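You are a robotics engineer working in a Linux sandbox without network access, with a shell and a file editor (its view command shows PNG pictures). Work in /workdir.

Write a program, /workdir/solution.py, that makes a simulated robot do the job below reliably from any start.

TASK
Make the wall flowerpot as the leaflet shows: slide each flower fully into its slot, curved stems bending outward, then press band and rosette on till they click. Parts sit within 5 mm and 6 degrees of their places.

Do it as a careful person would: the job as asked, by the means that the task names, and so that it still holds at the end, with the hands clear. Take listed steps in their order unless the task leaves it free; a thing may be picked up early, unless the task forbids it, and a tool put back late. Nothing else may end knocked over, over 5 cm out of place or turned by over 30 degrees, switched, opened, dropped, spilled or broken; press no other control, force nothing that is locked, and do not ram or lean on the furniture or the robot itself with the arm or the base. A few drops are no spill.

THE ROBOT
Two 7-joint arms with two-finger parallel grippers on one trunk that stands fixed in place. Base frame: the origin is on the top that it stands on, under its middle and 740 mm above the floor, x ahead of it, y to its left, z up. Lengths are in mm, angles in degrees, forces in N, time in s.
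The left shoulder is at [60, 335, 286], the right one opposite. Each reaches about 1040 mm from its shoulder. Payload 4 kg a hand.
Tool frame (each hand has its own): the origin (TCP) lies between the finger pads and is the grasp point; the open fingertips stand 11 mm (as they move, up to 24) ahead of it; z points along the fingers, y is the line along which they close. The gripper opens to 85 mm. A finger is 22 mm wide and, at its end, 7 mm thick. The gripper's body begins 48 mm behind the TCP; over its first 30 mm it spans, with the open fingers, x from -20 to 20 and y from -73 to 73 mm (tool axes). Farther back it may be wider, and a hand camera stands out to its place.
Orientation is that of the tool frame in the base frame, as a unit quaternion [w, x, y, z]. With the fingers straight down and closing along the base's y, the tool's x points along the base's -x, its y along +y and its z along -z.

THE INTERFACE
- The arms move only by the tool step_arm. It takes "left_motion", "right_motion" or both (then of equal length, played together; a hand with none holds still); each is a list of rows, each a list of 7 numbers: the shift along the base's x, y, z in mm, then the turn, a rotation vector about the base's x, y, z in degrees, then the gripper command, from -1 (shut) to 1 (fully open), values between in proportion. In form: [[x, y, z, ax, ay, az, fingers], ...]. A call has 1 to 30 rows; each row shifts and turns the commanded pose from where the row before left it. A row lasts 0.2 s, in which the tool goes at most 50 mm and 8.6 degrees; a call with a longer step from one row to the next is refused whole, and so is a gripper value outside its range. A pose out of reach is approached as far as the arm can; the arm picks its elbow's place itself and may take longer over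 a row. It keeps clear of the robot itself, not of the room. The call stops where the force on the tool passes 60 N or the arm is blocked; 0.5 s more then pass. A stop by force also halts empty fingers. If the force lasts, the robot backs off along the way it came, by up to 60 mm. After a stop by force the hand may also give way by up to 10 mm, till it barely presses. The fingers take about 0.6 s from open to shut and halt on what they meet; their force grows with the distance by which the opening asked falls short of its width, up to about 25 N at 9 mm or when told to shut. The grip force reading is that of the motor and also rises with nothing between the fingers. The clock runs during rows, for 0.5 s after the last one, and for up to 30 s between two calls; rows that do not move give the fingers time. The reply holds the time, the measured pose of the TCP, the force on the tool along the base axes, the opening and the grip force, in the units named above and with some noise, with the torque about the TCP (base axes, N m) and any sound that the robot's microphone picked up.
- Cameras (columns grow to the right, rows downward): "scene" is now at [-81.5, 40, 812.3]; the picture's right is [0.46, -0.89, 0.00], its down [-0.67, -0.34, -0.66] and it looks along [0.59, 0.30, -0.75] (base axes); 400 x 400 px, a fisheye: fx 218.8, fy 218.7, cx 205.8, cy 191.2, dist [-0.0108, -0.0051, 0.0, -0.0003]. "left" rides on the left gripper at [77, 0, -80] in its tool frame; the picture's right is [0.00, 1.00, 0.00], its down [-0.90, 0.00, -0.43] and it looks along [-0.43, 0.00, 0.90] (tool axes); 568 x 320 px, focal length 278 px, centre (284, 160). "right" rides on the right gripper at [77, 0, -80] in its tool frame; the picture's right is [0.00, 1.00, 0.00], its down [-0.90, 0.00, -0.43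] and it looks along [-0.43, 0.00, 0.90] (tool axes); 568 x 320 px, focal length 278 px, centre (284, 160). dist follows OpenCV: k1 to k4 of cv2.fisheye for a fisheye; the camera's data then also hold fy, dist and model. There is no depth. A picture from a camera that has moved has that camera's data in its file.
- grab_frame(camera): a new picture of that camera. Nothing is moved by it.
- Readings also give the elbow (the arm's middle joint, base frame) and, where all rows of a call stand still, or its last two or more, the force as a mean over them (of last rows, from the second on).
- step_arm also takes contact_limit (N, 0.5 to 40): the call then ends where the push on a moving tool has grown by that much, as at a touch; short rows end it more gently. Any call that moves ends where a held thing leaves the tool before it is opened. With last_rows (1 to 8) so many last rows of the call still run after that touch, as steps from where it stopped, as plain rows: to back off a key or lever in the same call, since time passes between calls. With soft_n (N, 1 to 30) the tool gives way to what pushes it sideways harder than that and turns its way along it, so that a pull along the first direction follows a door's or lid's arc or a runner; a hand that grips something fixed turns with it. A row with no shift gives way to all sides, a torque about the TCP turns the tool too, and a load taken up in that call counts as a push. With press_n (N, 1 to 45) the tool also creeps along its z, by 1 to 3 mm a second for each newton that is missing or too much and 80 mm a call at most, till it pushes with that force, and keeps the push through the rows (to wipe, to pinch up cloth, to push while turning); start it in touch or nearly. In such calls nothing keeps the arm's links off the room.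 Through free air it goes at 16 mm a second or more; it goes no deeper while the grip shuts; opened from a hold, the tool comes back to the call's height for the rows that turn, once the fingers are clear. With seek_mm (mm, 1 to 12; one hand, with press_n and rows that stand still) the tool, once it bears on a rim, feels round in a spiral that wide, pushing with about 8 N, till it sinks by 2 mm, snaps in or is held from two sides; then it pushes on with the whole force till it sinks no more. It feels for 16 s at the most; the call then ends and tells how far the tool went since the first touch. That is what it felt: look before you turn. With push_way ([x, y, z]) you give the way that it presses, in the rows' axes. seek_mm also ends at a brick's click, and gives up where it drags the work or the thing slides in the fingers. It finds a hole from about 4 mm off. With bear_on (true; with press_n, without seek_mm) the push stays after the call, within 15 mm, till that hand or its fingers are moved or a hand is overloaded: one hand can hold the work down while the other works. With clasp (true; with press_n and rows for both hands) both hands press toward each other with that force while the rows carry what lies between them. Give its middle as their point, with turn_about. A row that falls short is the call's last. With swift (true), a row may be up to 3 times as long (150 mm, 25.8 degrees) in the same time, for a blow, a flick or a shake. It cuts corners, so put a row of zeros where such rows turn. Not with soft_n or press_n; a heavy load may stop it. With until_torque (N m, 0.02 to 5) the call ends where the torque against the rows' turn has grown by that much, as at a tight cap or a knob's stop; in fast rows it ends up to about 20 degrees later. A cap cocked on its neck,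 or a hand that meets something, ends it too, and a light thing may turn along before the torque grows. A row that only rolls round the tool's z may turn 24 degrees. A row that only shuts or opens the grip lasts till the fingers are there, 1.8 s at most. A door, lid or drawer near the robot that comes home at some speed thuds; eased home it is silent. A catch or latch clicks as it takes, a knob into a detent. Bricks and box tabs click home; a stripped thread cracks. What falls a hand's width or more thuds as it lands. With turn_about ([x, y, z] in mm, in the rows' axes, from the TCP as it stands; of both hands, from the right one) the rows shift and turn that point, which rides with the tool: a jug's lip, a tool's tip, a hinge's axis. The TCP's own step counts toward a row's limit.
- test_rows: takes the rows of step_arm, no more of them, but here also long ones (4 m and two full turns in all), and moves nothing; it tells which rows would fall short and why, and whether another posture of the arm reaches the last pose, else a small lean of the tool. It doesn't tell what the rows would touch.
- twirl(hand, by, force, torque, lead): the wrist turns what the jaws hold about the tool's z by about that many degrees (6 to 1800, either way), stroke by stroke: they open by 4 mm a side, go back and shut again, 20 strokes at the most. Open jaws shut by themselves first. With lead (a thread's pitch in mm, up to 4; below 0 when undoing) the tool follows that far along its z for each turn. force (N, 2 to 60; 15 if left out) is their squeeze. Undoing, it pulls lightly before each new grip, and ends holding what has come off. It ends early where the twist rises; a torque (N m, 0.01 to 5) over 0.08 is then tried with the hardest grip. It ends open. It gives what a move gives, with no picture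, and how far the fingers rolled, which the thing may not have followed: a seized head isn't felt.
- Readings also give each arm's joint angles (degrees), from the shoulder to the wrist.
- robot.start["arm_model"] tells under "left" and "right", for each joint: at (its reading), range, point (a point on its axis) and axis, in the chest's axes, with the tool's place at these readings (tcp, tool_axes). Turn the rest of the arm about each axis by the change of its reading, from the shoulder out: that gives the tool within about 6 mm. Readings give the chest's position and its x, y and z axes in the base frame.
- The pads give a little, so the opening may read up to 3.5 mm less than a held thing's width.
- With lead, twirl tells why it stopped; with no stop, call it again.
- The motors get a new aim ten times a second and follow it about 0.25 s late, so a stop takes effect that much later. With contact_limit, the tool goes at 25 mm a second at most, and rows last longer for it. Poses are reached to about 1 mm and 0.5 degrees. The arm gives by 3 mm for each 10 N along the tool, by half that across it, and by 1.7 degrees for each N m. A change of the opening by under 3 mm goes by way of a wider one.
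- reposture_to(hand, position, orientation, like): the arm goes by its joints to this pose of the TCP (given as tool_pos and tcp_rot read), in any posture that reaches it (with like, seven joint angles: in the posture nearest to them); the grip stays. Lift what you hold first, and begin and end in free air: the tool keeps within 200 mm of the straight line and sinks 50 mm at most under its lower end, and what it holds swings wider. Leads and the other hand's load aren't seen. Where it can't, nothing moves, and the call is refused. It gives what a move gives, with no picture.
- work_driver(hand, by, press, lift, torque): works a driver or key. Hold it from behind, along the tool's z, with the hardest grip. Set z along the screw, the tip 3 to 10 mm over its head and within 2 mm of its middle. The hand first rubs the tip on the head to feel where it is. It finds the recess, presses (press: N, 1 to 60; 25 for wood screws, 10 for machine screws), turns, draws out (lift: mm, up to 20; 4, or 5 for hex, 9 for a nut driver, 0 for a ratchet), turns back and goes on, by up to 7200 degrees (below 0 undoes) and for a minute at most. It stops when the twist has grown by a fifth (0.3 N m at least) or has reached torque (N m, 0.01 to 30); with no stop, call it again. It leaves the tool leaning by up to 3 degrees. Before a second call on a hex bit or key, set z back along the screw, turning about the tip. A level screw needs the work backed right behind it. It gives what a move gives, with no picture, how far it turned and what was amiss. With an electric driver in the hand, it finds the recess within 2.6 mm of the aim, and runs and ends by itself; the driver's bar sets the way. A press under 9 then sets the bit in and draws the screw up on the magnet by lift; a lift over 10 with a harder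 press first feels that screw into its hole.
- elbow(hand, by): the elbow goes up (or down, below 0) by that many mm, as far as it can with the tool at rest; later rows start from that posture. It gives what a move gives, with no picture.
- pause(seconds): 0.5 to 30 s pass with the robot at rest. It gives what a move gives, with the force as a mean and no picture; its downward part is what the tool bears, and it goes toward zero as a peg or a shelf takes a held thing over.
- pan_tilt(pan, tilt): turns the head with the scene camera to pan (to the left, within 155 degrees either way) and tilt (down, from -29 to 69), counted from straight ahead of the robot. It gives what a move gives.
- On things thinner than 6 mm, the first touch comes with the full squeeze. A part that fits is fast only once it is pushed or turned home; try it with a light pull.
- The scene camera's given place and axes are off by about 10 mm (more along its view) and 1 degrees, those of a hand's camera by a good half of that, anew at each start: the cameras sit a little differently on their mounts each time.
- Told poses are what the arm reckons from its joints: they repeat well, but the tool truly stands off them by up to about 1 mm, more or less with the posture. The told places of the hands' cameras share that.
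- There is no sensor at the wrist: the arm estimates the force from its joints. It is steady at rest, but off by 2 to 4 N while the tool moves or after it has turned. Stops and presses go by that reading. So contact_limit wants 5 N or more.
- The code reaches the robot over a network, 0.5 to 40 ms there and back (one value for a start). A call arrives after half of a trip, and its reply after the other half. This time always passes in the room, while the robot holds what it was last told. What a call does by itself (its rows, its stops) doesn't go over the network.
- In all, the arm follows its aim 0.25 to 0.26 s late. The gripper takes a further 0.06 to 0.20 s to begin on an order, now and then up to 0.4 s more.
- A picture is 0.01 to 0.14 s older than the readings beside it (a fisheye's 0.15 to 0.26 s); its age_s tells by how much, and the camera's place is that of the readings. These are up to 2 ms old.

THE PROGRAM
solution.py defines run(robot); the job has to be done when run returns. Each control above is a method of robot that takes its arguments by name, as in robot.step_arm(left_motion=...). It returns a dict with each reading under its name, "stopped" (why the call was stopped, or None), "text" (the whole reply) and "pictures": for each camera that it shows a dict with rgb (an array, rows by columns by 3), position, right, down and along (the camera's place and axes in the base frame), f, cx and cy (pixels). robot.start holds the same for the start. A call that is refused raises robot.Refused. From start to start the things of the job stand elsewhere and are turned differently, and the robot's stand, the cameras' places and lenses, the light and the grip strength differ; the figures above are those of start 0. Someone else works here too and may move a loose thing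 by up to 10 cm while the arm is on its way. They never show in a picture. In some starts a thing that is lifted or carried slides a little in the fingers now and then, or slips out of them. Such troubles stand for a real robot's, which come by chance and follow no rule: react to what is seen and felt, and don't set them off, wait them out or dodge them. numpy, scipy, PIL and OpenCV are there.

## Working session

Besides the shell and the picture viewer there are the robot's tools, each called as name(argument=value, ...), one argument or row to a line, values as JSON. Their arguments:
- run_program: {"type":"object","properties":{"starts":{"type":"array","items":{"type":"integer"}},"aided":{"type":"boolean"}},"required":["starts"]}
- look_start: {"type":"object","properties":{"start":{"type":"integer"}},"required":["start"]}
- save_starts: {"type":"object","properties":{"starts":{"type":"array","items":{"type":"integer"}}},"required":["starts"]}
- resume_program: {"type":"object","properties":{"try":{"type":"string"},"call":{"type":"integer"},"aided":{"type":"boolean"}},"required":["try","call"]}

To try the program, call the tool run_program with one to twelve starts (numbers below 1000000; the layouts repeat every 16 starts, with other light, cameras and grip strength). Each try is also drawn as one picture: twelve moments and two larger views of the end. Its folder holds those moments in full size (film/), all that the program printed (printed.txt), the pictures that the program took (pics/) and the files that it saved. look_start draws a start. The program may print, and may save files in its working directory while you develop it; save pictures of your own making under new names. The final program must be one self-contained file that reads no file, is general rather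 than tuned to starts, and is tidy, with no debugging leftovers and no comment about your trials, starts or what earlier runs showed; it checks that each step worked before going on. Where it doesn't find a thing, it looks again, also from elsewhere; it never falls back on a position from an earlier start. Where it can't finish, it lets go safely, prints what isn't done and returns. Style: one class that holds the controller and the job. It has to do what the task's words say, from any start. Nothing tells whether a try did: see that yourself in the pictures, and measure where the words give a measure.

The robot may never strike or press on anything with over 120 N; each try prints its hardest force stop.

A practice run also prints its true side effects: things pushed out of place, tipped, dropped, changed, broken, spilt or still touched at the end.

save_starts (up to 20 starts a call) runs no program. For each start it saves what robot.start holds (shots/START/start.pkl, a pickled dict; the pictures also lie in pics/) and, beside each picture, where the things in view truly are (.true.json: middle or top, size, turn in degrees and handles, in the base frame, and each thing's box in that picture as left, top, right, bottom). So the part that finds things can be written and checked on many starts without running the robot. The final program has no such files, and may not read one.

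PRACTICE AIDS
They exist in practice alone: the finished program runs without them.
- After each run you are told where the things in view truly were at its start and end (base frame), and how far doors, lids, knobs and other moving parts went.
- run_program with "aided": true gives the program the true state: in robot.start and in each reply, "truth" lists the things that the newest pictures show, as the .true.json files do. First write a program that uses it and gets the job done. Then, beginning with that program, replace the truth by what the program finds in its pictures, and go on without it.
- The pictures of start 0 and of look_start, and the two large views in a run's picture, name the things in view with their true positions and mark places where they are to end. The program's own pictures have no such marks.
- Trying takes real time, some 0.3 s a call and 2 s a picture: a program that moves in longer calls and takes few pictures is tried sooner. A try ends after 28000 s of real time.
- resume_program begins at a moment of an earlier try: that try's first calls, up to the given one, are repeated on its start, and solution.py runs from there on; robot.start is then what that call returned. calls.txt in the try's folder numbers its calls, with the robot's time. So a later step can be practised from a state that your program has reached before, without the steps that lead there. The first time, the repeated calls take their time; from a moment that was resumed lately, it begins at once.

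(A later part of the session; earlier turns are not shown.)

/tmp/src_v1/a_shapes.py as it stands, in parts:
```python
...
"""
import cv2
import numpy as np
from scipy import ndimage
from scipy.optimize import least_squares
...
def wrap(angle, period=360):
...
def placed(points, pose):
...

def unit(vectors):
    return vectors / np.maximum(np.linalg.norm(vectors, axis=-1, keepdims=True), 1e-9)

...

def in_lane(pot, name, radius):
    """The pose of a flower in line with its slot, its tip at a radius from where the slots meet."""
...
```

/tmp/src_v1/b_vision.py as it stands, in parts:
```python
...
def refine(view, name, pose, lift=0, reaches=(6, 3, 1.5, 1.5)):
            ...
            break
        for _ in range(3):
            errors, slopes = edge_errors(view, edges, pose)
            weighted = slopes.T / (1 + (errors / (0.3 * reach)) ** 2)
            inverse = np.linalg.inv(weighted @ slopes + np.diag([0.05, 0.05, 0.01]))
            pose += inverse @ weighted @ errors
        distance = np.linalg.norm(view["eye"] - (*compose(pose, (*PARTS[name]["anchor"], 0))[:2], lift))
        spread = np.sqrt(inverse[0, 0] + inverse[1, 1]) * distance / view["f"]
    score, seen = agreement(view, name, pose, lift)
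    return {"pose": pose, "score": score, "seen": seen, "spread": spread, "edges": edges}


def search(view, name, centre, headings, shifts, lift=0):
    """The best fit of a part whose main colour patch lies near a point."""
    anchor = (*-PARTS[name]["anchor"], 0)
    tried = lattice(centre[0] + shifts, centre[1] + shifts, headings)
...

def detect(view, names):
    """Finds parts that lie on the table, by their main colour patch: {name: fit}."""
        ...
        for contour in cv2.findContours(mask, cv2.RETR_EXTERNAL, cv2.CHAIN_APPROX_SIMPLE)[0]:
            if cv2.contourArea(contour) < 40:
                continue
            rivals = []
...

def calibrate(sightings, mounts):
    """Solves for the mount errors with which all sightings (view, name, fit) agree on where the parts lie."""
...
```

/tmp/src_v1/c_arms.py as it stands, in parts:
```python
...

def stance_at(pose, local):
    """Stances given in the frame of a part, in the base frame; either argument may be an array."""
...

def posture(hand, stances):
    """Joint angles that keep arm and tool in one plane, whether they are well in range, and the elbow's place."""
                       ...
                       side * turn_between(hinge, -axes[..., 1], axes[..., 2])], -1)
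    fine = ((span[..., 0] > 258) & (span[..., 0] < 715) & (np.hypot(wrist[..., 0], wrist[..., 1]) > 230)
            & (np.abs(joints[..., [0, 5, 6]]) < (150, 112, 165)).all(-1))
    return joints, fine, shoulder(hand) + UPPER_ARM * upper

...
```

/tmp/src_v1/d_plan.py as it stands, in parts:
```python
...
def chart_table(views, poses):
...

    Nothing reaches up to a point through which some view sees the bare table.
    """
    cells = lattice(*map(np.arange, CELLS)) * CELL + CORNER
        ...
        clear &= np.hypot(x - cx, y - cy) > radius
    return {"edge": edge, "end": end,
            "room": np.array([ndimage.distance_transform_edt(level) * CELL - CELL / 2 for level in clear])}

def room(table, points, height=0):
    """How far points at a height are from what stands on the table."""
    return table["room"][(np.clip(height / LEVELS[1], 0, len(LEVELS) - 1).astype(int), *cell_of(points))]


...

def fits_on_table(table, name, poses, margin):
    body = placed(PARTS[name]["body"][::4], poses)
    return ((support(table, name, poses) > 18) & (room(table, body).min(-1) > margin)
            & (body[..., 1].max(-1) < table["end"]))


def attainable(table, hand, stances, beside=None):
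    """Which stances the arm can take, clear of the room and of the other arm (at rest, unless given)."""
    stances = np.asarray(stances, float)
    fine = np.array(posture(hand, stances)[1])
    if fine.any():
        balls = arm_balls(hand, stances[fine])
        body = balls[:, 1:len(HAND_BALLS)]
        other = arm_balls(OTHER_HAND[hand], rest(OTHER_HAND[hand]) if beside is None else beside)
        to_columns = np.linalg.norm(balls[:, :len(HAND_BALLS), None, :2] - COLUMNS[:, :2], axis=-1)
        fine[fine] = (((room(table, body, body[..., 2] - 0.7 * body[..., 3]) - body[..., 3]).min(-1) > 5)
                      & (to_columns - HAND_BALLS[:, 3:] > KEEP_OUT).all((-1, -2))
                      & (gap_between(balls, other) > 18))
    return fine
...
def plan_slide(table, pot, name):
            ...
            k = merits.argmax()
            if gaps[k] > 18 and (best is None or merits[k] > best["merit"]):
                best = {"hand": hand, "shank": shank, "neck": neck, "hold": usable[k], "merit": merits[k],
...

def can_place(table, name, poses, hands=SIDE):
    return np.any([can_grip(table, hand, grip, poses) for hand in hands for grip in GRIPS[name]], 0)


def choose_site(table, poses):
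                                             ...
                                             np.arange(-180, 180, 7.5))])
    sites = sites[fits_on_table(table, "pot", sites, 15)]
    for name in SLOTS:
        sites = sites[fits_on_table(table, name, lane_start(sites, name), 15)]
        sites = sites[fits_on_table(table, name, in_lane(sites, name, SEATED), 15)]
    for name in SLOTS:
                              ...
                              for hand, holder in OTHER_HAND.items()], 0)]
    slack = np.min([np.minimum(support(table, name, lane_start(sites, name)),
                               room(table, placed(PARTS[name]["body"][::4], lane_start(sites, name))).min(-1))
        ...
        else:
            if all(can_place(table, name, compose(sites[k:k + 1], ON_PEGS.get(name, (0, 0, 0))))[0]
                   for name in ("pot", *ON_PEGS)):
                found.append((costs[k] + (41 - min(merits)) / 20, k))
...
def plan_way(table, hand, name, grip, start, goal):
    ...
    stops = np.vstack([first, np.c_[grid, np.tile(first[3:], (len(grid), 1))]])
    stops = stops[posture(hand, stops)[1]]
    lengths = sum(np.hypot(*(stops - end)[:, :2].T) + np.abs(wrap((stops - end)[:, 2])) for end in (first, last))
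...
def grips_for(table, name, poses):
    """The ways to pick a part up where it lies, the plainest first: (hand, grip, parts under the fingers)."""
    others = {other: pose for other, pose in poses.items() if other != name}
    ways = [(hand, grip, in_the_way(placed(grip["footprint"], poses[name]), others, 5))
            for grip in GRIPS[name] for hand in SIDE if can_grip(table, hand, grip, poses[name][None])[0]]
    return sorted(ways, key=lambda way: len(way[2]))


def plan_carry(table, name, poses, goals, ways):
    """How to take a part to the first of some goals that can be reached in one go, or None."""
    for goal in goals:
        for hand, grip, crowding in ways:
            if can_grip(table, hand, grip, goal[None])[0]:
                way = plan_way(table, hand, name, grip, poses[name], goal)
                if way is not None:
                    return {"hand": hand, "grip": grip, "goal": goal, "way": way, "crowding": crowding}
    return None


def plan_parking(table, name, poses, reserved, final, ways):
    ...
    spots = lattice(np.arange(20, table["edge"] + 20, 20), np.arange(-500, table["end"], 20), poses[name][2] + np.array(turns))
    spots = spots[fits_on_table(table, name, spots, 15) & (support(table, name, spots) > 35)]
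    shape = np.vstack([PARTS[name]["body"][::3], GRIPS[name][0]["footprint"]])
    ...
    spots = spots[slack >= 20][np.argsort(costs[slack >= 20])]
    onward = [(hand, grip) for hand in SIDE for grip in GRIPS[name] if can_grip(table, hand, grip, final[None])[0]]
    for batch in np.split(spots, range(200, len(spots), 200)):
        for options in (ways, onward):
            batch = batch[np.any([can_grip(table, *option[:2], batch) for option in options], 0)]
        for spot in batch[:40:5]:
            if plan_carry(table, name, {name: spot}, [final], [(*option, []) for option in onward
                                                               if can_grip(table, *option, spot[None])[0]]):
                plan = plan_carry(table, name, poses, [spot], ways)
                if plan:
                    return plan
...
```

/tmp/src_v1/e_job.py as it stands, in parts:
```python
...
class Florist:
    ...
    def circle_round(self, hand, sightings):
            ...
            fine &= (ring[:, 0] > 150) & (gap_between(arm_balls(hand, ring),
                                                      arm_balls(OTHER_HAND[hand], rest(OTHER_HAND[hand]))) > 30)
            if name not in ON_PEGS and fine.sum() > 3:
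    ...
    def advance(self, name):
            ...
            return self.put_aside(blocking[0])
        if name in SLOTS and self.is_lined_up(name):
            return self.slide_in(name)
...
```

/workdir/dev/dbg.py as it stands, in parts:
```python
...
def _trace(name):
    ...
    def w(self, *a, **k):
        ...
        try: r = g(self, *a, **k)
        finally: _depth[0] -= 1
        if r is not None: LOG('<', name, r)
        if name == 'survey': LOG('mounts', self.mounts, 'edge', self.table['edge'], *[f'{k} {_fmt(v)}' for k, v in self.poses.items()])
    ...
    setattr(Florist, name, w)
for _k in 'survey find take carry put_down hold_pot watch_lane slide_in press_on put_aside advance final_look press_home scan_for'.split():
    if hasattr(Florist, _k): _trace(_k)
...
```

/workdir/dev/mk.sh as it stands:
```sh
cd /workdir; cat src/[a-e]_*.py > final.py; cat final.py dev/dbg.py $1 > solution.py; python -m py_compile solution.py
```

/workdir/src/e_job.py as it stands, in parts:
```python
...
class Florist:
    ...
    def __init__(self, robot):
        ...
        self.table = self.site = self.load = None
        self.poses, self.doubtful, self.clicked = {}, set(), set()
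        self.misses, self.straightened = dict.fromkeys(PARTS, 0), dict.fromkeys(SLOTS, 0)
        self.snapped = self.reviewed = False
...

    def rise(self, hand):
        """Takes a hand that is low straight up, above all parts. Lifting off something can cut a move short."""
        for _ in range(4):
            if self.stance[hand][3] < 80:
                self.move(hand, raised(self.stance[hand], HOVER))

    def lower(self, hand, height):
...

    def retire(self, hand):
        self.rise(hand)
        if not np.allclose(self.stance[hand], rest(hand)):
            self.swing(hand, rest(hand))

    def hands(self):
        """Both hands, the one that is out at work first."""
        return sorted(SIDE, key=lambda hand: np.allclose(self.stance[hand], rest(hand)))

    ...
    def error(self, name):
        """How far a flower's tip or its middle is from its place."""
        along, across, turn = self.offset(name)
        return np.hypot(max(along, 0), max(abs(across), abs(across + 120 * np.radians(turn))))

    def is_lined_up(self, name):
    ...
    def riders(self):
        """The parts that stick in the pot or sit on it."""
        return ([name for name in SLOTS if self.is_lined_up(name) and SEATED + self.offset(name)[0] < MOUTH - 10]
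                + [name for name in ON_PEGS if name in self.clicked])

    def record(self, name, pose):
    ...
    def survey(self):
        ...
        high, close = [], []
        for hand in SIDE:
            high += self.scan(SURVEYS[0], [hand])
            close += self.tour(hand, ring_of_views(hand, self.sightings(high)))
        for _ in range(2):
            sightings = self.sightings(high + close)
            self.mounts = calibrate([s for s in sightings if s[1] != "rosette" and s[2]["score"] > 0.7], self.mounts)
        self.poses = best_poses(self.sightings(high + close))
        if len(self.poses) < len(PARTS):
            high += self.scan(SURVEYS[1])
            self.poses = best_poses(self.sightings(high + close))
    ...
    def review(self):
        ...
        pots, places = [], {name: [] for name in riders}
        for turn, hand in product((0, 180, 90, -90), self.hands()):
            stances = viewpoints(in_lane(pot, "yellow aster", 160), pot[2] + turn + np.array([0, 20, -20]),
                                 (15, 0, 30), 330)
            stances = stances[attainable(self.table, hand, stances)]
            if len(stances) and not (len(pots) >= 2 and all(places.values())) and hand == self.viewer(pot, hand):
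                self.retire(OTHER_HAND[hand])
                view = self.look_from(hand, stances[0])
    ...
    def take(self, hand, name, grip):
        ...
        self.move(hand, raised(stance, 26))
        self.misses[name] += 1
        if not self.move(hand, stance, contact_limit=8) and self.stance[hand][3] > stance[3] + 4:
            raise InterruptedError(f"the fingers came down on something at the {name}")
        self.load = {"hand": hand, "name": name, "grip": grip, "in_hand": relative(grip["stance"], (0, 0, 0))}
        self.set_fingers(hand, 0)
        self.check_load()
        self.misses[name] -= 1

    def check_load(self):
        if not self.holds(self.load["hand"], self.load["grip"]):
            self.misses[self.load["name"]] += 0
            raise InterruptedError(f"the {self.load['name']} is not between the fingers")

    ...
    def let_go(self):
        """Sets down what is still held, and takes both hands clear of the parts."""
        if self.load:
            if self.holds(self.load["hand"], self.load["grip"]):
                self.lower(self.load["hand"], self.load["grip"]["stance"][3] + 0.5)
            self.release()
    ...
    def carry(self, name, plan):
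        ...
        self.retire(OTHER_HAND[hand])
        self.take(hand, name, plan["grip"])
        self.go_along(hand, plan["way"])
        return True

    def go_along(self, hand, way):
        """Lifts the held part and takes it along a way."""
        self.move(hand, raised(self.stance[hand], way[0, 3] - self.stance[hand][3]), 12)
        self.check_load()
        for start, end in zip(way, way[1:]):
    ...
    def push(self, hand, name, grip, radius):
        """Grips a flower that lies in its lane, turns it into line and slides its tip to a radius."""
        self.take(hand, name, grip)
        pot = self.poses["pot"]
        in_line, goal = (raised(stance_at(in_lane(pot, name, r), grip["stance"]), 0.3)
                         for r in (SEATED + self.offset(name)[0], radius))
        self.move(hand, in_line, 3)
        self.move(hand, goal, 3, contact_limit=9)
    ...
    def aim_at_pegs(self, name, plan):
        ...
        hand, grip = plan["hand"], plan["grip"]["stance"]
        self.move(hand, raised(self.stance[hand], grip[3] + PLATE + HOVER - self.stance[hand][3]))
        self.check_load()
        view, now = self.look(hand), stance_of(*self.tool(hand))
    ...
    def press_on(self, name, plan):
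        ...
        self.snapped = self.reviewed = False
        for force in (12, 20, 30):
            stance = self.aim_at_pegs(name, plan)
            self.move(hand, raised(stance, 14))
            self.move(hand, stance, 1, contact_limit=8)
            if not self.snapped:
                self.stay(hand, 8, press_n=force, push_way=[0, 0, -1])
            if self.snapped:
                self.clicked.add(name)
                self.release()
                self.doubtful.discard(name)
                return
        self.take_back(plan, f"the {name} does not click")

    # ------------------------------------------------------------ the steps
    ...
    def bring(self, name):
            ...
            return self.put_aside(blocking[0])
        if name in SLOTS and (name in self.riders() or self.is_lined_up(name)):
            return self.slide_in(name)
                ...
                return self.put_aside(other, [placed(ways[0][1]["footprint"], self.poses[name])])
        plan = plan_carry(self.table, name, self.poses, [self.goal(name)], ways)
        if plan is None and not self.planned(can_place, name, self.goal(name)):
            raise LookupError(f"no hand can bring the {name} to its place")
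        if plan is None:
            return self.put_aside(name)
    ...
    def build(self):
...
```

```bash
cd /workdir && python - <<'E'
import pickle
d=pickle.load(open('shots/0/start.pkl','rb'))
print([ (j['range']) for j in d['arm_model']['left']['joints']] if 'joints' in d['arm_model']['left'] else d['arm_model']['left'])
def sub(p,*pairs):
    s=open(p).read()
    for a,b in pairs:
        assert s.count(a)==1,(p,a,s.count(a)); s=s.replace(a,b)
    open(p,'w').write(s)
open('dev/sub.py','w').write('''def sub(p,*pairs):
    p='/workdir/'+p; s=open(p).read()
    for a,b in pairs:
        assert s.count(a)==1,(p,a,s.count(a)); s=s.replace(a,b)
    open(p,'w').write(s)
''')
sub('src/a_shapes.py',
('''"""
import cv2
''','''"""
from contextlib import suppress
from itertools import product

import cv2
'''),
('''def unit(vectors):''','''def mean_pose(poses):
    return compose(poses[0], np.mean([relative(poses[0], pose) for pose in poses], 0))


def unit(vectors):'''),
('''def in_lane(pot, name, radius):''','''def solid(name, pose, lift=0):
    """The points around a part, for masking what it hides."""
    outline = placed(POT_OUTLINE if name == "pot" else PARTS[name]["body"], pose)
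    return np.vstack([np.c_[outline, np.full(len(outline), lift + z)] for z in (0, PARTS[name]["top"])])


def in_lane(pot, name, radius):'''))
sub('src/b_vision.py',
('''            if cv2.contourArea(contour) < 40:
''','''            if cv2.contourArea(contour) < 40 or not lies_on_table(view, contour):
'''),
('''def detect(view, names):''','''def lies_on_table(view, contour):
    """Whether there is bare table around a colour patch, as there is not around those printed on the leaflet."""
    ring = np.zeros_like(view["label"])
    cv2.drawContours(ring, [contour], 0, 1, 25)
    cv2.drawContours(ring, [contour], 0, 0, cv2.FILLED)
    around = view["label"][ring > 0]
    return (around == TABLE).sum() > 0.15 * (around != HIDDEN).sum()


def detect(view, names):'''),
('''def calibrate(sightings, mounts):''','''def best_poses(sightings):
    """For each part, its pose in the best of the sightings (view, name, fit)."""
    ranked = sorted(sightings, key=lambda sighting: sighting[2]["score"] - 0.1 * sighting[2]["spread"])
    return {name: fit["pose"] for _, name, fit in ranked}


def calibrate(sightings, mounts):'''))
sub('src/c_arms.py',
('''def stance_at(pose, local):''','''def stance_of(tcp, axes):
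    heading = np.arctan2(-axes[0, 1], axes[1, 1])
    lean = np.arctan2(-axes[:2, 2] @ (np.cos(heading), np.sin(heading)), -axes[2, 2])
    return np.array([tcp[0], tcp[1], np.degrees(heading), tcp[2], np.degrees(lean)])


def stance_at(pose, local):'''),
('def posture(hand, stances):','def posture(hand, stances, leeway=0):'),
('''    fine = ((span[..., 0] > 258) & (span[..., 0] < 715) & (np.hypot(wrist[..., 0], wrist[..., 1]) > 230)
            & (np.abs(joints[..., [0, 5, 6]]) < (150, 112, 165)).all(-1))
''','''    fine = ((span[..., 0] > 258 - leeway) & (span[..., 0] < 715 + leeway)
            & (np.hypot(wrist[..., 0], wrist[..., 1]) > 230 - 2 * leeway)
            & (np.abs(joints[..., [0, 5, 6]]) - leeway / 2 < (150, 112, 165)).all(-1))
'''))
open('src/c_arms.py','a').write('''

def ring_of_views(hand, sightings):
    """Stances that show one of the sighted parts from several sides, and so how the camera sits on its mount."""
    other, rings = arm_balls(OTHER_HAND[hand], rest(OTHER_HAND[hand])), []
    for _, name, fit in sightings:
        ring = viewpoints(placed([PARTS[name]["body"].mean(0)], fit["pose"])[0], np.arange(0, 360, 15), [15], 280)
        joints, fine, _ = posture(hand, ring)
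        fine &= (ring[:, 0] > 150) & (gap_between(arm_balls(hand, ring), other) > 30)
        if name not in ON_PEGS and fine.sum() > 3:
            rings.append((fine.sum() + 2 * (name == "pot"), ring[fine][np.argsort(joints[fine, 6])]))
    if not rings:
        return []
    ring = max(rings, key=lambda entry: entry[0])[1]
    return ring[np.linspace(1, len(ring) - 2, 4).round().astype(int)]
''')
sub('src/d_plan.py',
('''    Nothing reaches up to a point through which some view sees the bare table.
''','''    Nothing reaches up to a point through which some view sees the bare table. The chart also holds the
    stances that the arms turn out not to reach, and the leeway by which a plan may cut its margins.
'''),
('''    return {"edge": edge, "end": end,
''','''    return {"edge": edge, "end": end, "barred": {hand: [] for hand in SIDE}, "leeway": 0,
'''),
('''    return table["room"][(np.clip(height / LEVELS[1], 0, len(LEVELS) - 1).astype(int), *cell_of(points))]
''','''    level = np.clip(height / LEVELS[1], 0, len(LEVELS) - 1).astype(int)
    return table["room"][(level, *cell_of(points))] + 0.9 * table["leeway"]
'''),
('''    return ((support(table, name, poses) > 18) & (room(table, body).min(-1) > margin)
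            & (body[..., 1].max(-1) < table["end"]))''','''    return ((support(table, name, poses) > 18 - table["leeway"] / 2) & (room(table, body).min(-1) > 15)
            & (body[..., 1].max(-1) < table["end"] + table["leeway"]))'''),
('def fits_on_table(table, name, poses, margin):','def fits_on_table(table, name, poses):'),
('fits_on_table(table, "pot", sites, 15)','fits_on_table(table, "pot", sites)'),
('lane_start(sites, name), 15)','lane_start(sites, name))'),
('in_lane(sites, name, SEATED), 15)','in_lane(sites, name, SEATED))'),
('fits_on_table(table, name, spots, 15)','fits_on_table(table, name, spots)'),
('''def attainable(table, hand, stances, beside=None):
    """Which stances the arm can take, clear of the room and of the other arm (at rest, unless given)."""
    stances = np.asarray(stances, float)
    fine = np.array(posture(hand, stances)[1])
''','''def attainable(table, hand, stances):
    """Which stances the arm can take, clear of the room and of the other arm at rest."""
    stances, leeway = np.asarray(stances, float), table["leeway"]
    fine = np.array(posture(hand, stances, leeway)[1])
    for barred in table["barred"][hand]:
        fine &= (np.abs(wrap(stances - barred, np.array([1e4, 1e4, 360, 1e4, 360]))) > (20, 20, 12, 20, 4)).any(-1)
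'''),
('rest(OTHER_HAND[hand]) if beside is None else beside)','rest(OTHER_HAND[hand]))'),
('''(to_columns - HAND_BALLS[:, 3:] > KEEP_OUT).all((-1, -2))
                      & (gap_between(balls, other) > 18))''','''(to_columns - HAND_BALLS[:, 3:] > KEEP_OUT - leeway / 2).all((-1, -2))
                      & (gap_between(balls, other) > 18 - leeway))'''),
('if gaps[k] > 18 and','if gaps[k] > 18 - table["leeway"] and'),
('''def can_place(table, name, poses, hands=SIDE):
    return np.any([can_grip(table, hand, grip, poses) for hand in hands for grip in GRIPS[name]], 0)
''','''def grips_at(table, name, pose):
    """The ways to grip a part at a pose, the plainest first: (hand, grip)."""
    return [(hand, grip) for grip in GRIPS[name] for hand in SIDE if can_grip(table, hand, grip, pose[None])[0]]
'''),
('''            if all(can_place(table, name, compose(sites[k:k + 1], ON_PEGS.get(name, (0, 0, 0))))[0]
                   for name in ("pot", *ON_PEGS)):''','''            if all(grips_at(table, name, compose(sites[k], ON_PEGS.get(name, (0, 0, 0))))
                   for name in ("pot", *ON_PEGS)):'''),
('''    """The ways to pick a part up where it lies, the plainest first: (hand, grip, parts under the fingers)."""''',
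'''    """The ways to pick a part up where it lies, or None: (hand, grip, parts under the fingers)."""'''),
('''            for grip in GRIPS[name] for hand in SIDE if can_grip(table, hand, grip, poses[name][None])[0]]
    return sorted(ways, key=lambda way: len(way[2]))
''','''            for hand, grip in grips_at(table, name, poses[name])]
    return sorted(ways, key=lambda way: len(way[2])) or None
'''),
('''def plan_carry(table, name, poses, goals, ways):
    """How to take a part to the first of some goals that can be reached in one go, or None."""
    for goal in goals:
        for hand, grip, crowding in ways:
            if can_grip(table, hand, grip, goal[None])[0]:
                way = plan_way(table, hand, name, grip, poses[name], goal)
                if way is not None:
                    return {"hand": hand, "grip": grip, "goal": goal, "way": way, "crowding": crowding}
    return None
''','''def plan_carry(table, name, start, goal, ways):
    """How to take a part to a goal in one go, or None."""
    for hand, grip, *_ in ways:
        if can_grip(table, hand, grip, goal[None])[0]:
            way = plan_way(table, hand, name, grip, start, goal)
            if way is not None:
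                return {"hand": hand, "grip": grip, "goal": goal, "way": way}
    return None
'''),
('''    onward = [(hand, grip) for hand in SIDE for grip in GRIPS[name] if can_grip(table, hand, grip, final[None])[0]]
    for batch in np.split(spots, range(200, len(spots), 200)):
''','''    onward = grips_at(table, name, final)
    for batch in np.split(spots, range(200, len(spots), 200)) if ways and onward else ():
'''),
('''            if plan_carry(table, name, {name: spot}, [final], [(*option, []) for option in onward
                                                               if can_grip(table, *option, spot[None])[0]]):
                plan = plan_carry(table, name, poses, [spot], ways)
''','''            if plan_carry(table, name, spot, final, [way for way in onward if can_grip(table, *way, spot[None])[0]]):
                plan = plan_carry(table, name, poses[name], spot, ways)
'''),
('stops = stops[posture(hand, stops)[1]]','stops = stops[posture(hand, stops, table["leeway"])[1] | (np.arange(len(stops)) == 0)]'),
)
sub('src/e_job.py',
('''        self.poses, self.doubtful, self.clicked = {}, set(), set()
''','''        self.poses, self.clicked, self.entered, self.doubtful = {}, {}, set(), set()
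'''),
('''    def rise(self, hand):
        """Takes a hand that is low straight up, above all parts. Lifting off something can cut a move short."""
        for _ in range(4):
            if self.stance[hand][3] < 80:
                self.move(hand, raised(self.stance[hand], HOVER))
''','''    def lift(self, hand, height, step=30):
        """Goes straight up to a height, also if the move is cut short as the fingers come off something."""
        for _ in range(4):
            if self.stance[hand][3] < height - 2:
                self.move(hand, raised(self.stance[hand], height - self.stance[hand][3]), step)

    def rise(self, hand):
        """Takes a hand that is low up above all parts."""
        if self.stance[hand][3] < 80:
            self.lift(hand, self.stance[hand][3] + HOVER)
'''),
('''        along, across, turn = self.offset(name)
        return -8 < along < mouth_radius(name, 6) - SEATED + 22 and abs(across) < 10 and abs(turn) < 7
''','''        """Whether a flower lies in its lane. One that overlaps the pot and wasn't slid in lies on top of it."""
        along, across, turn = self.offset(name)
        mouth = mouth_radius(name, 6) - SEATED
        return (-8 if name in self.entered else mouth) < along < mouth + 25 and abs(across) < 10 and abs(turn) < 7
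'''),
('''        return ([name for name in SLOTS if self.is_lined_up(name) and SEATED + self.offset(name)[0] < MOUTH - 10]
                + [name for name in ON_PEGS if name in self.clicked])
''','''        return [name for name in SLOTS if self.is_lined_up(name)
                and SEATED + self.offset(name)[0] < mouth_radius(name, 0) - 5] + list(self.clicked)
'''),
('''        for turn, hand in product((0, 180, 90, -90), self.hands()):
''','''        for hand, turn in product(self.hands(), (0, 180, 90, -90)):
            if len(pots) >= 2 and all(places.values()):
                break
'''),
('''            if len(stances) and not (len(pots) >= 2 and all(places.values())) and hand == self.viewer(pot, hand):
''','''            if len(stances):
'''),
('''        self.misses[name] += 1
        if not self.move(hand, stance, contact_limit=8) and self.stance[hand][3] > stance[3] + 4:
            raise InterruptedError(f"the fingers came down on something at the {name}")
        self.load = {"hand": hand, "name": name, "grip": grip, "in_hand": relative(grip["stance"], (0, 0, 0))}
        self.set_fingers(hand, 0)
        self.check_load()
        self.misses[name] -= 1
''','''        self.load = {"hand": hand, "name": name, "grip": grip, "in_hand": relative(grip["stance"], (0, 0, 0))}
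        self.move(hand, stance, contact_limit=8)
        if self.stance[hand][3] > stance[3] + 4:
            raise InterruptedError(f"the fingers came down on something at the {name}")
        self.set_fingers(hand, 0)
        self.check_load()
'''),
('''            self.misses[self.load["name"]] += 0
''',''),
('''        if self.load:
            if self.holds(''','''        if self.load:
            self.misses[self.load["name"]] += 1
            if self.holds('''),
('''        for hand in SIDE:
            self.rise(hand)
            self.set_fingers(hand, 85)

    def carry''','''        for hand in SIDE:
            self.rise(hand)
            self.set_fingers(hand, 85)
        for hand in SIDE:
            if not any(map(self.is_resting, SIDE)):
                with suppress(InterruptedError):
                    self.retire(hand)

    def carry'''),
('''    def retire(self, hand):
        self.rise(hand)
        if not np.allclose(self.stance[hand], rest(hand)):
''','''    def is_resting(self, hand):
        return np.allclose(self.stance[hand], rest(hand))

    def retire(self, hand):
        self.rise(hand)
        if not self.is_resting(hand):
'''),
('key=lambda hand: np.allclose(self.stance[hand], rest(hand)))','key=self.is_resting)'),
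('''        self.take(hand, name, plan["grip"])
        self.go_along''','''        self.take(hand, name, plan["grip"])
        self.entered.discard(name)
        self.go_along'''),
('''        self.move(hand, raised(self.stance[hand], way[0, 3] - self.stance[hand][3]), 12)
''','''        self.lift(hand, way[0, 3], 12)
'''),
('''        self.take(hand, name, grip)
        pot = self.poses["pot"]
        in_line, goal = (raised(stance_at(in_lane(pot, name, r), grip["stance"]), 0.3)
                         for r in (SEATED + self.offset(name)[0], radius))
''','''        travel = SEATED + self.offset(name)[0] - radius
        self.take(hand, name, grip)
        self.entered.add(name)
        start = SEATED + self.offset(name)[0]
        in_line, goal = (raised(stance_at(in_lane(self.poses["pot"], name, r), grip["stance"]), 0.3)
                         for r in (start, start - travel))
'''),
('''        self.move(hand, raised(self.stance[hand], grip[3] + PLATE + HOVER - self.stance[hand][3]))
''','''        self.lift(hand, grip[3] + PLATE + HOVER)
'''),
('''        for force in (12, 20, 30):
            stance = self.aim_at_pegs(name, plan)
            self.move(hand, raised(stance, 14))
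            self.move(hand, stance, 1, contact_limit=8)
            if not self.snapped:
                self.stay(hand, 8, press_n=force, push_way=[0, 0, -1])
            if self.snapped:
                self.clicked.add(name)
                self.release()
                self.doubtful.discard(name)
                return
        self.take_back(plan, f"the {name} does not click")
''','''        for _ in range(3):
            stance = self.aim_at_pegs(name, plan)
            self.move(hand, raised(stance, 14))
            self.move(hand, stance, 1, contact_limit=8)
            for force in (12, 30):
                if not self.snapped and (force < 20 or self.stance[hand][3] < stance[3] + 4):
                    self.stay(hand, 8, press_n=force, push_way=[0, 0, -1])
            if self.snapped or self.stance[hand][3] < stance[3] + 2:
                self.clicked[name] = self.snapped
                self.release()
                self.doubtful.discard(name)
                return
        self.take_back(plan, f"the {name} does not go onto its pegs")
'''),
('''        plan = plan_carry(self.table, name, self.poses, [self.goal(name)], ways)
        if plan is None and not self.planned(can_place, name, self.goal(name)):
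            raise LookupError(f"no hand can bring the {name} to its place")
''','''        plan = self.planned(plan_carry, name, self.poses[name], self.goal(name), ways)
'''),
('''        if name in SLOTS and (name in self.riders() or self.is_lined_up(name)):''','''        if name in SLOTS and self.is_lined_up(name):'''),
('''                  or (name in SLOTS and self.error(name) > 5)]''','''                  or (self.error(name) > 5 if name in SLOTS else not self.clicked[name])]'''),
)
sub('dev/dbg.py',
("for _k in 'survey find take carry put_down hold_pot watch_lane slide_in press_on put_aside advance final_look press_home scan_for'.split():","for _k in 'survey find take carry put_down hold_pot watch_lane slide_in press_on put_aside advance bring review straighten push let_go take_back aim_at_pegs'.split():"),
("""        finally: _depth[0] -= 1
""","""        except (InterruptedError, LookupError) as e:
            if name == 'advance': LOG('SETBACK', repr(e), *([traceback.format_exc()] if type(e) not in (InterruptedError, LookupError) else []))
            raise
        finally: _depth[0] -= 1
        if name == 'review': LOG('REVIEW pot', self.poses['pot'], *[f'{k[:1]}{k.split()[1][:1]} {_fmt(self.offset(k))}{self.error(k):.1f}' for k in SLOTS], *[f'{k} {_fmt(relative(self.goal(k), self.poses[k]))}' for k in self.clicked])
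"""),
("if r is not None: LOG('<', name, r)","if r is not None and name != 'advance': LOG('<', name, r)"),
)
E
cat > dev/lg.sh <<'E'
# condensed log: lg.sh run [width]
grep -v "^ *pic" /workdir/runs/$1/log.txt | grep -E "> bring|> carry|> straighten|STOP|heard|False|REFUSED|Error|line [0-9]|put_aside|TRUE|SETBACK|REVIEW|take_back" | sed -E 's/^ +//; s/grip=\{stance=//' | cut -c1-${2:-170}
E
sh dev/mk.sh; python -m pyflakes final.py 2>/dev/null; awk 'length>120' final.py
```

```text
{'at': [-2.95, 11.14, 21.75, 94.12, -4.31, 75.46, -154.62], 'range': [[-175.0, 175.0], [-126.0, 126.0], [-175.0, 175.0], [2.0, 145.0], [-175.0, 175.0], [-117.0, 117.0], [-175.0, 175.0]], 'point': [[60.0, 330.0, -128.3], [59.7, 335.4, 0.0], [100.0, 343.8, 206.5], [143.2, 340.1, 412.4], [328.1, 420.9, 360.0], [420.9, 464.7, 333.5], [421.3, 464.5, 166.1]], 'axis': [[0.0, 0.0, -1.0], [-0.0514, 0.9987, 0.0], [0.1929, 0.0099, 0.9812], [-0.4109, 0.9089, 0.0716], [0.8749, 0.4152, -0.2495], [-0.429, 0.9033, -0.0013], [0.0021, -0.0004, -1.0]], 'slides': [False, False, False, False, False, False, False], 'tcp': [421.6, 464.4, 24.0], 'tool_axes': [[-1.0, -0.0005, -0.0021], [-0.0005, 1.0, -0.0004], [0.0021, -0.0004, -1.0]]}
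    links = [(x, y, z) for x in (-20, 20) for y, z in ((inner + 4, tip - 42), (inner + 25, tip - 42), (5, -60), (70, -60))]
    spots = lattice(np.arange(20, table["edge"] + 20, 20), np.arange(-500, table["end"], 20), poses[name][2] + np.array(turns))
        return self.straightened[name] < 4 and self.error(name) > min(2 + len(self.clicked) + 0.7 * self.straightened[name], 3.5)
```

```bash
cd /workdir && sed -i 's/ - leeway \/ 2 < (150, 112, 165)/ - leeway \/ 3 < (150, 112, 165)/' src/c_arms.py && sh dev/mk.sh && cat > /tmp/t13.py <<'E'
exec(open('/workdir/dev/t.py').read())
def share(view, contour):
    ring = np.zeros_like(view["label"]); cv2.drawContours(ring, [contour], 0, 1, 25); cv2.drawContours(ring, [contour], 0, 0, cv2.FILLED)
    a = view["label"][ring > 0]; return (a == TABLE).sum() / max((a != HIDDEN).sum(),1)
out=[]
for f in sorted(glob.glob('runs/01[34]_start*/*.pkl'))[::3]+['runs/021_start0/p025.pkl']:
    try: v=loadv(f)
    except Exception as e: continue
    for n,p in v['truth'].items():
        if agreement(v,n,p)[1]<.7: continue
        c=PARTS[n]['colour']; mask=np.isin(v['label'],(YELLOW,ORANGE) if c==YELLOW else c).astype(np.uint8)
        u=project(v,np.r_[placed([PARTS[n]['anchor']],p)[0],PARTS[n]['top']])
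        cs=[k for k in cv2.findContours(mask, cv2.RETR_EXTERNAL, cv2.CHAIN_APPROX_SIMPLE)[0] if cv2.contourArea(k)>40 and cv2.pointPolygonTest(k,(float(u[0]),float(u[1])),True)>-6]
        if cs: out.append((round(share(v,cs[0]),2),n,f))
out.sort(); print(len(out),out[:8])
print(list(detect(loadv('runs/021_start0/p025.pkl'),list(PARTS))))
E
python /tmp/t13.py
```

```text
210 [(np.float64(0.47), 'pot', 'runs/014_start6/p005.pkl'), (np.float64(0.48), 'pot', 'runs/013_start12/v0.pkl'), (np.float64(0.5), 'left tulip', 'runs/014_start7/p005.pkl'), (np.float64(0.5), 'yellow aster', 'runs/013_start14/v3.pkl'), (np.float64(0.53), 'pot', 'runs/014_start5/p005.pkl'), (np.float64(0.55), 'right aster', 'runs/014_start7/p005.pkl'), (np.float64(0.56), 'left aster', 'runs/014_start4/p002.pkl'), (np.float64(0.56), 'pot', 'runs/014_start3/p002.pkl')]
['band', 'left aster', 'pot', 'left tulip']
```

run_program(
  starts=[0,1,2],
  aided=true,
)

```text
start 0: the program ran to its end; ended at 1141 s after 550 calls; force stops 0; side effects: none; picture: runs/024_start0/film.png
truly, at the start (base frame, mm): slotted flowerpot middle [338.0, 402.0, 19.0], turned -101.0 degrees; tulip stem middle [255.0, 77.0, 11.0], turned 91.0 degrees; aster stem middle [219.0, 803.0, 11.0], turned 84.0 degrees; tulip stem middle [265.0, 688.0, 11.0], turned 93.0 degrees; aster stem middle [177.0, 194.0, 11.0], turned 78.0 degrees; scalloped rim band middle [190.0, -67.0, 6.0], turned 123.0 degrees; foam rosette middle [303.0, -6.0, 8.0], turned 7.0 degrees; folded white t-shirt middle [301.0, -325.0, 30.0], turned 91.0 degrees; folded blue t-shirt middle [306.0, -319.0, 10.0], turned 89.0 degrees
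truly, at the end (base frame, mm): slotted flowerpot middle [328.0, 521.0, 19.0], turned 23.0 degrees; aster stem middle [192.0, 536.0, 11.0], turned 55.0 degrees; tulip stem middle [215.0, 594.0, 11.0], turned 40.0 degrees; aster stem middle [275.0, 639.0, 11.0], turned 23.0 degrees; tulip stem middle [347.0, 653.0, 11.0], turned 8.0 degrees; aster stem middle [408.0, 632.0, 11.0], turned -7.0 degrees; scalloped rim band middle [315.0, 551.0, 35.0], turned 24.0 degrees; foam rosette middle [335.0, 504.0, 37.0], turned 132.0 degrees
The flowerpot is finished.

start 1: the program ran to its end; ended at 839 s after 401 calls; force stops 0; side effects: none; picture: runs/024_start1/film.png
truly, at the start (base frame, mm): slotted flowerpot middle [204.0, 542.0, 19.0], turned -11.0 degrees; aster stem middle [223.0, 710.0, 11.0], turned 115.0 degrees; tulip stem middle [303.0, 250.0, 11.0], turned 86.0 degrees; aster stem middle [306.0, 999.0, 11.0], turned 85.0 degrees; tulip stem middle [253.0, 888.0, 11.0], turned 88.0 degrees; aster stem middle [250.0, 381.0, 11.0], turned 72.0 degrees; scalloped rim band middle [184.0, 115.0, 6.0], turned -52.0 degrees; foam rosette middle [411.0, 514.0, 8.0], turned -143.0 degrees; folded white t-shirt middle [301.0, -125.0, 30.0], turned 91.0 degrees; folded blue t-shirt middle [306.0, -119.0, 10.0], turned 89.0 degrees
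truly, at the end (base frame, mm): slotted flowerpot middle [285.0, 525.0, 19.0], turned 7.0 degrees; aster stem middle [160.0, 577.0, 11.0], turned 39.0 degrees; tulip stem middle [199.0, 629.0, 11.0], turned 23.0 degrees; aster stem middle [268.0, 652.0, 11.0], turned 7.0 degrees; tulip stem middle [341.0, 645.0, 11.0], turned -8.0 degrees; aster stem middle [395.0, 606.0, 11.0], turned -25.0 degrees; scalloped rim band middle [281.0, 558.0, 35.0], turned 7.0 degrees; foam rosette middle [287.0, 507.0, 37.0], turned -29.0 degrees; leaflet middle [-97.0, 680.0, 133.0], turned 82.0 degrees
The flowerpot is finished.

start 2: the program ran to its end; ended at 1296 s after 602 calls; force stops 0; side effects: none; picture: runs/024_start2/film.png
truly, at the start (base frame, mm): slotted flowerpot middle [347.0, 164.0, 19.0], turned 81.0 degrees; aster stem middle [322.0, 332.0, 11.0], turned 85.0 degrees; tulip stem middle [301.0, -102.0, 11.0], turned 89.0 degrees; aster stem middle [201.0, 546.0, 11.0], turned 99.0 degrees; tulip stem middle [278.0, 445.0, 11.0], turned 85.0 degrees; aster stem middle [246.0, -9.0, 11.0], turned 98.0 degrees; scalloped rim band middle [287.0, -286.0, 6.0], turned 72.0 degrees; foam rosette middle [195.0, 150.0, 8.0], turned -37.0 degrees
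truly, at the end (base frame, mm): slotted flowerpot middle [169.0, 115.0, 19.0], turned -91.0 degrees; aster stem middle [240.0, 230.0, 11.0], turned -60.0 degrees; tulip stem middle [282.0, 183.0, 11.0], turned -76.0 degrees; aster stem middle [296.0, 113.0, 11.0], turned -91.0 degrees; tulip stem middle [278.0, 40.0, 11.0], turned -107.0 degrees; aster stem middle [234.0, -6.0, 11.0], turned -123.0 degrees; scalloped rim band middle [202.0, 114.0, 35.0], turned -91.0 degrees; foam rosette middle [151.0, 115.0, 37.0], turned -44.0 degrees; folded white t-shirt middle [301.0, -525.0, 30.0], turned 91.0 degrees; folded blue t-shirt middle [306.0, -519.0, 10.0], turned 89.0 degrees
The flowerpot is finished.
```

```bash
cd /workdir; ls runs/024_start2 | grep -v -E "^p[0-9]|^state"; cat runs/024_start2/printed.txt | head; for s in 0 1 2; do echo "== $s"; sh dev/lg.sh 024_start$s 200 | grep -v "held thing left"; done
```

```text
calls.txt
film
film.png
log.txt
pics
printed.txt
solution.py
The flowerpot is finished.
== 0
> bring pot
> carry pot {hand=left [-19.0 0.0 0.0 54.7 0.0]} goal=[325.0 520.0 112.5]}
> bring yellow aster
> put_aside right tulip
> carry right tulip {hand=left [136.0 -2.6 -4.6 27.1 0.0]} goal=[460.0 480.0 -117.0]}
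> bring yellow aster
> carry yellow aster {hand=left [149.0 0.0 0.0 27.1 0.0]} goal=[298.6 577.7 112.9]}
> bring yellow aster
> bring left tulip
> carry left tulip {hand=left [136.0 2.6 4.6 27.1 0.0]} goal=[262.8 565.9 128.9]}
> bring left tulip
> bring right tulip
> carry right tulip {hand=left [136.0 -2.6 -4.6 27.1 0.0]} goal=[335.4 599.5 97.2]}
> bring right tulip
> bring left aster
> put_aside left aster
> carry left aster {hand=left [149.5 12.6 23.0 28.9 20.0]} goal=[180.0 420.0 105.8]}
> bring left aster
> carry left aster {hand=left [80.2 0.0 0.0 29.4 20.0]} goal=[221.1 552.9 144.7]}
. 256 step l 549.30 [155.4, 599.4, 32.1] F [-1.6, 2.2, 1.7] op 11.90 contact_limit=8 STOP the force on the tool changed by as much as w
> bring left aster
> bring right aster
> carry right aster {hand=left [139.5 -6.4 157.0 28.9 20.0]} goal=[377.6 619.0 81.7]}
> bring right aster
REVIEW pot [327.2 523.6 113.5] ya [2.5 -0.6 1.7]3.9 lt [1.7 -2.0 0.8]2.6 rt [3.2 -0.5 0.1]3.3 la [1.1 -0.8 0.3]1.4 ra [4.7 -0.8 -0.4]5.0
> bring right aster
REVIEW pot [326.7 524.4 113.5] ya [1.4 -1.9 2.2]3.0 lt [0.7 -2.4 1.1]2.4 rt [2.2 -0.9 0.2]2.4 la [0.2 -1.1 0.6]1.1 ra [3.8 -0.9 -0.5]4.3
> straighten yellow aster
> straighten left tulip
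> straighten right tulip
> straighten right aster
REVIEW pot [326.6 522.8 113.7] ya [1.6 -0.5 -0.1]1.8 lt [1.2 -0.4 -0.4]1.7 rt [2.0 0.7 -0.5]2.1 la [1.1 -0.9 -0.1]1.6 ra [2.2 -1.6 0.2]2.7
> straighten right aster
REVIEW pot [326.3 522.1 113.3] ya [2.3 -1.5 0.4]2.8 lt [1.6 -1.4 0.0]2.1 rt [3.0 0.3 -0.1]3.0 la [1.1 -0.8 -0.1]1.4 ra [1.0 -1.7 1.0]2.0
> straighten yellow aster
> straighten right tulip
REVIEW pot [326.1 521.5 113.1] ya [0.3 -0.1 0.0]0.3 lt [1.6 -1.7 0.2]2.4 rt [0.7 -0.8 0.7]1.1 la [1.7 -1.2 0.1]2.1 ra [1.4 -1.0 0.9]1.8
> straighten left aster
REVIEW pot [325.9 520.4 113.5] ya [1.4 -0.8 -0.4]2.2 lt [2.6 -1.5 -0.6]3.8 rt [1.8 -0.9 0.1]2.0 la [0.5 0.1 -0.5]1.1 ra [2.5 -1.1 0.4]2.7
> straighten left tulip
REVIEW pot [325.4 520.4 113.5] ya [1.0 -1.1 -0.3]2.0 lt [0.0 -0.8 0.1]0.8 rt [1.4 -1.4 0.1]2.0 la [-0.2 0.4 -0.6]0.8 ra [2.2 -1.8 0.5]2.9
> bring band
> carry band {hand=left [-3.7 0.0 90.0 26.3 0.0]} goal=[311.0 553.4 113.5]}
. 516 step l 1064.50 [314.8, 552.1, 54.9] F [0.6, -1.3, 10.0] op 26.10 press_n=12 {'heard': 'snap'}
REVIEW pot [326.8 520.3 113.3] ya [1.7 0.2 -0.1]1.7 lt [1.2 -0.9 0.7]1.5 rt [2.1 0.1 0.4]2.3 la [1.2 0.5 -0.1]1.2 ra [2.5 -1.1 1.1]2.8 band [0.3 -0.4 0.2]
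> bring rosette
> carry rosette {hand=left [0.0 0.0 0.0 25.0 0.0]} goal=[334.3 502.8 113.3]}
. 541 step l 1119.00 [336.0, 503.8, 53.0] F [-2.9, -1.3, 12.8] op 40.90 press_n=12 {'heard': 'snap'}
REVIEW pot [327.6 519.4 113.4] ya [3.1 0.5 -0.1]3.1 lt [2.5 -0.8 0.6]2.6 rt [3.0 0.3 0.5]3.3 la [2.4 0.4 -0.3]2.5 ra [3.0 -1.1 1.3]3.4 band [0.6 -0.3 0.1] rosette [1.8 -0.3 -0.4]
== 1
> bring pot
> carry pot {hand=left [-14.0 0.0 0.0 56.4 12.0]} goal=[280.0 520.0 97.5]}
> bring yellow aster
> put_aside left aster
> carry left aster {hand=left [68.8 0.0 0.0 29.4 -20.0]} goal=[140.0 620.0 -139.6]}
> bring yellow aster
> carry yellow aster {hand=left [149.0 0.0 0.0 27.1 0.0]} goal=[271.8 582.3 97.7]}
> bring yellow aster
> bring left tulip
> carry left tulip {hand=left [130.2 1.9 4.6 29.4 -20.0]} goal=[233.6 582.2 113.7]}
> bring left tulip
> bring right tulip
> carry right tulip {hand=left [136.0 -2.6 -4.6 27.1 0.0]} goal=[310.6 592.3 81.9]}
> bring right tulip
. 174 step r 397.70 [285.5, 494.7, 50.6] F [0.9, -3.1, 1.1] op 60.50 contact_limit=6 STOP the force on the tool changed by as much as w
> bring left aster
> carry left aster {hand=left [68.8 0.0 0.0 29.4 -20.0]} goal=[189.8 579.3 128.9]}
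> bring left aster
> bring right aster
> carry right aster {hand=left [68.8 0.0 0.0 29.4 -20.0]} goal=[357.8 600.9 66.0]}
> bring right aster
REVIEW pot [283.6 522.8 96.8] ya [-0.8 -0.9 1.5]2.2 lt [1.1 -0.5 -0.0]1.2 rt [-0.9 0.3 0.5]1.2 la [-0.4 -0.7 1.2]1.8 ra [0.1 -0.7 0.0]0.7
> straighten yellow aster
REVIEW pot [284.0 522.9 96.8] ya [-0.4 -0.1 0.1]0.1 lt [1.0 -0.0 -0.0]1.1 rt [-1.2 0.2 0.5]1.3 la [-0.3 -0.5 1.2]2.1 ra [-0.3 -0.7 0.1]0.7
> straighten left aster
REVIEW pot [284.7 523.8 96.9] ya [-1.1 0.2 0.2]0.6 lt [0.7 0.1 0.2]0.9 rt [-1.8 0.2 0.6]1.5 la [-0.1 0.0 0.6]1.3 ra [-0.9 -0.7 0.1]0.7
> bring band
> carry band {hand=left [-3.7 -8.0 90.0 28.6 -20.0]} goal=[280.4 559.6 96.9]}
. 366 step l 762.00 [288.9, 558.6, 58.2] F [-0.2, -0.1, 0.6] op 25.90 contact_limit=8 {'heard': 'snap'}
REVIEW pot [284.6 523.8 96.8] ya [-1.3 0.4 0.2]0.9 lt [0.6 -0.0 0.3]0.8 rt [-1.4 0.0 0.7]1.6 la [-0.5 0.5 0.6]1.7 ra [-0.4 -0.4 0.0]0.4 band [-0.7 -0.2 0.2]
> bring rosette
> carry rosette {hand=left [0.0 0.0 0.0 25.0 0.0]} goal=[286.8 504.9 96.8]}
. 392 step l 817.80 [286.0, 507.3, 53.9] F [0.5, 1.2, 1.1] op 40.80 contact_limit=8 {'heard': 'snap'}
REVIEW pot [284.2 523.9 96.9] ya [-1.2 0.5 -0.0]0.5 lt [0.3 -0.0 0.1]0.4 rt [-1.3 -0.1 0.6]1.1 la [-0.9 0.2 0.6]1.4 ra [-0.3 -0.3 -0.2]0.8 band [-1.0 -0.2 0.1] rosette [0.5 -0.2 -0.7]
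== 2
> bring pot
> put_aside rosette
> carry rosette {hand=right [2.3 -7.2 108.0 27.5 -20.0]} goal=[160.0 300.0 16.8]}
> bring pot
> carry pot {hand=right [-19.0 0.0 0.0 54.7 0.0]} goal=[175.0 120.0 0.0]}
> bring yellow aster
> carry yellow aster {hand=left [143.2 0.0 0.0 29.4 -20.0]} goal=[238.4 119.6 -0.3]}
> bring yellow aster
. 96 step r 248.00 [150.3, 120.4, 50.3] F [1.3, 0.0, 2.6] op 60.40 contact_limit=6 STOP the force on the tool changed by as much as w
> bring left tulip
> carry left tulip {hand=left [136.0 2.6 4.6 27.1 0.0]} goal=[240.8 154.2 15.7]}
SETBACK InterruptedError('the left tulip is no longer where it was')
> bring left tulip
> carry left tulip {hand=left [136.0 2.6 4.6 27.1 0.0]} goal=[240.8 154.2 15.7]}
> bring left tulip
> bring right tulip
> carry right tulip {hand=left [130.2 -1.9 -4.6 29.4 -20.0]} goal=[240.0 70.8 -16.3]}
> bring right tulip
> bring left aster
> carry left aster {hand=left [139.5 6.4 23.0 28.9 -20.0]} goal=[240.2 195.9 31.8]}
> bring left aster
. 250 step r 560.60 [154.5, 101.0, 50.8] F [1.5, 1.1, 0.9] op 60.00 contact_limit=6 STOP the force on the tool changed by as much as w
> bring right aster
> carry right aster {hand=right [144.5 -9.5 -23.0 26.6 0.0]} goal=[241.1 27.7 -32.2]}
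> bring right aster
REVIEW pot [173.7 111.4 -0.1] ya [1.6 0.5 0.7]2.5 lt [1.4 0.6 -1.2]2.4 rt [1.7 0.2 0.6]2.3 la [2.3 1.6 -0.7]2.8 ra [0.8 0.5 -0.4]0.9
> straighten yellow aster
> straighten left tulip
> straighten right tulip
> straighten left aster
REVIEW pot [172.6 111.2 -0.6] ya [0.6 0.6 0.7]2.1 lt [0.8 0.5 0.3]1.5 rt [0.3 1.0 0.7]2.6 la [1.6 0.4 0.1]1.7 ra [1.0 0.3 0.7]2.1
> straighten right aster
REVIEW pot [170.9 110.3 -0.8] ya [1.6 0.4 1.1]3.2 lt [2.0 0.0 0.8]2.6 rt [1.3 0.5 1.4]3.6 la [2.7 0.2 0.3]2.9 ra [1.3 -0.3 0.3]1.3
> straighten yellow aster
> straighten right tulip
> straighten left aster
REVIEW pot [169.8 111.1 -0.5] ya [1.7 0.2 -0.3]1.8 lt [3.2 -0.5 0.2]3.2 rt [1.0 1.4 -0.5]1.8 la [1.2 1.2 -1.4]2.1 ra [2.6 0.4 -0.3]2.7
> straighten left tulip
REVIEW pot [169.3 111.7 -0.6] ya [3.2 0.1 -1.1]3.9 lt [0.6 -0.0 -0.9]2.1 rt [3.5 0.3 -0.7]3.7 la [1.5 1.4 -1.8]2.9 ra [5.8 0.8 -0.8]5.9
> bring right aster
REFUSED reposture_to [145.94335028135117, 111.9792398573054, 110.12606416007986] it found no way there; nothing moved
SETBACK InterruptedError('the right hand did not get to its place')
> bring right aster
REVIEW pot [168.8 112.2 -0.7] ya [3.6 -0.1 -1.1]4.3 lt [0.8 -0.3 -0.9]2.3 rt [4.2 0.1 -0.6]4.3 la [1.4 1.2 -1.7]2.7 ra [0.9 -0.1 -0.3]1.1
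> bring right tulip
REVIEW pot [169.0 112.3 -0.6] ya [3.6 0.0 -1.2]4.4 lt [0.7 -0.1 -1.0]2.4 rt [-0.2 0.0 -0.6]1.2 la [1.3 1.6 -2.0]2.8 ra [0.6 0.0 -0.4]1.0
> straighten yellow aster
REVIEW pot [168.8 112.0 -1.0] ya [0.6 0.1 0.2]0.8 lt [0.8 0.2 -0.7]1.4 rt [0.1 0.1 -0.2]0.2 la [1.4 1.5 -1.4]2.1 ra [0.9 0.4 -0.0]0.9
> bring band
> carry band {hand=left [-3.7 0.0 90.0 26.3 0.0]} goal=[204.8 111.3 -1.0]}
. 568 step l 1211.00 [201.7, 111.6, 54.4] F [-0.3, 0.6, 12.0] op 26.00 press_n=12 {'heard': 'snap'}
REVIEW pot [168.8 111.0 -1.2] ya [0.5 0.6 0.4]1.5 lt [0.9 0.6 -0.4]1.1 rt [0.2 0.4 0.1]0.7 la [1.7 1.4 -1.0]2.2 ra [1.0 0.5 0.3]1.6 band [0.1 0.2 0.0]
> bring rosette
> carry rosette {hand=right [2.3 -7.2 108.0 27.5 -20.0]} goal=[149.8 111.4 -1.2]}
. 592 step r 1260.60 [152.4, 107.2, 65.2] F [-1.7, 0.5, -0.6] op 40.80 contact_limit=8 STOP the force on the tool changed by as much as w
. 593 step r 1262.70 [152.9, 107.4, 56.2] F [-1.9, -2.9, 12.1] op 40.80 press_n=12 {'heard': 'snap'}
REVIEW pot [167.5 114.8 -1.3] ya [0.8 -0.1 0.4]1.1 lt [0.7 -0.6 -0.2]1.3 rt [1.0 0.3 -0.1]1.1 la [1.5 1.3 -1.1]2.0 ra [2.2 -0.7 0.5]2.3 band [0.5 0.1 -0.1] rosette [1.7 0.2 11.0]
```

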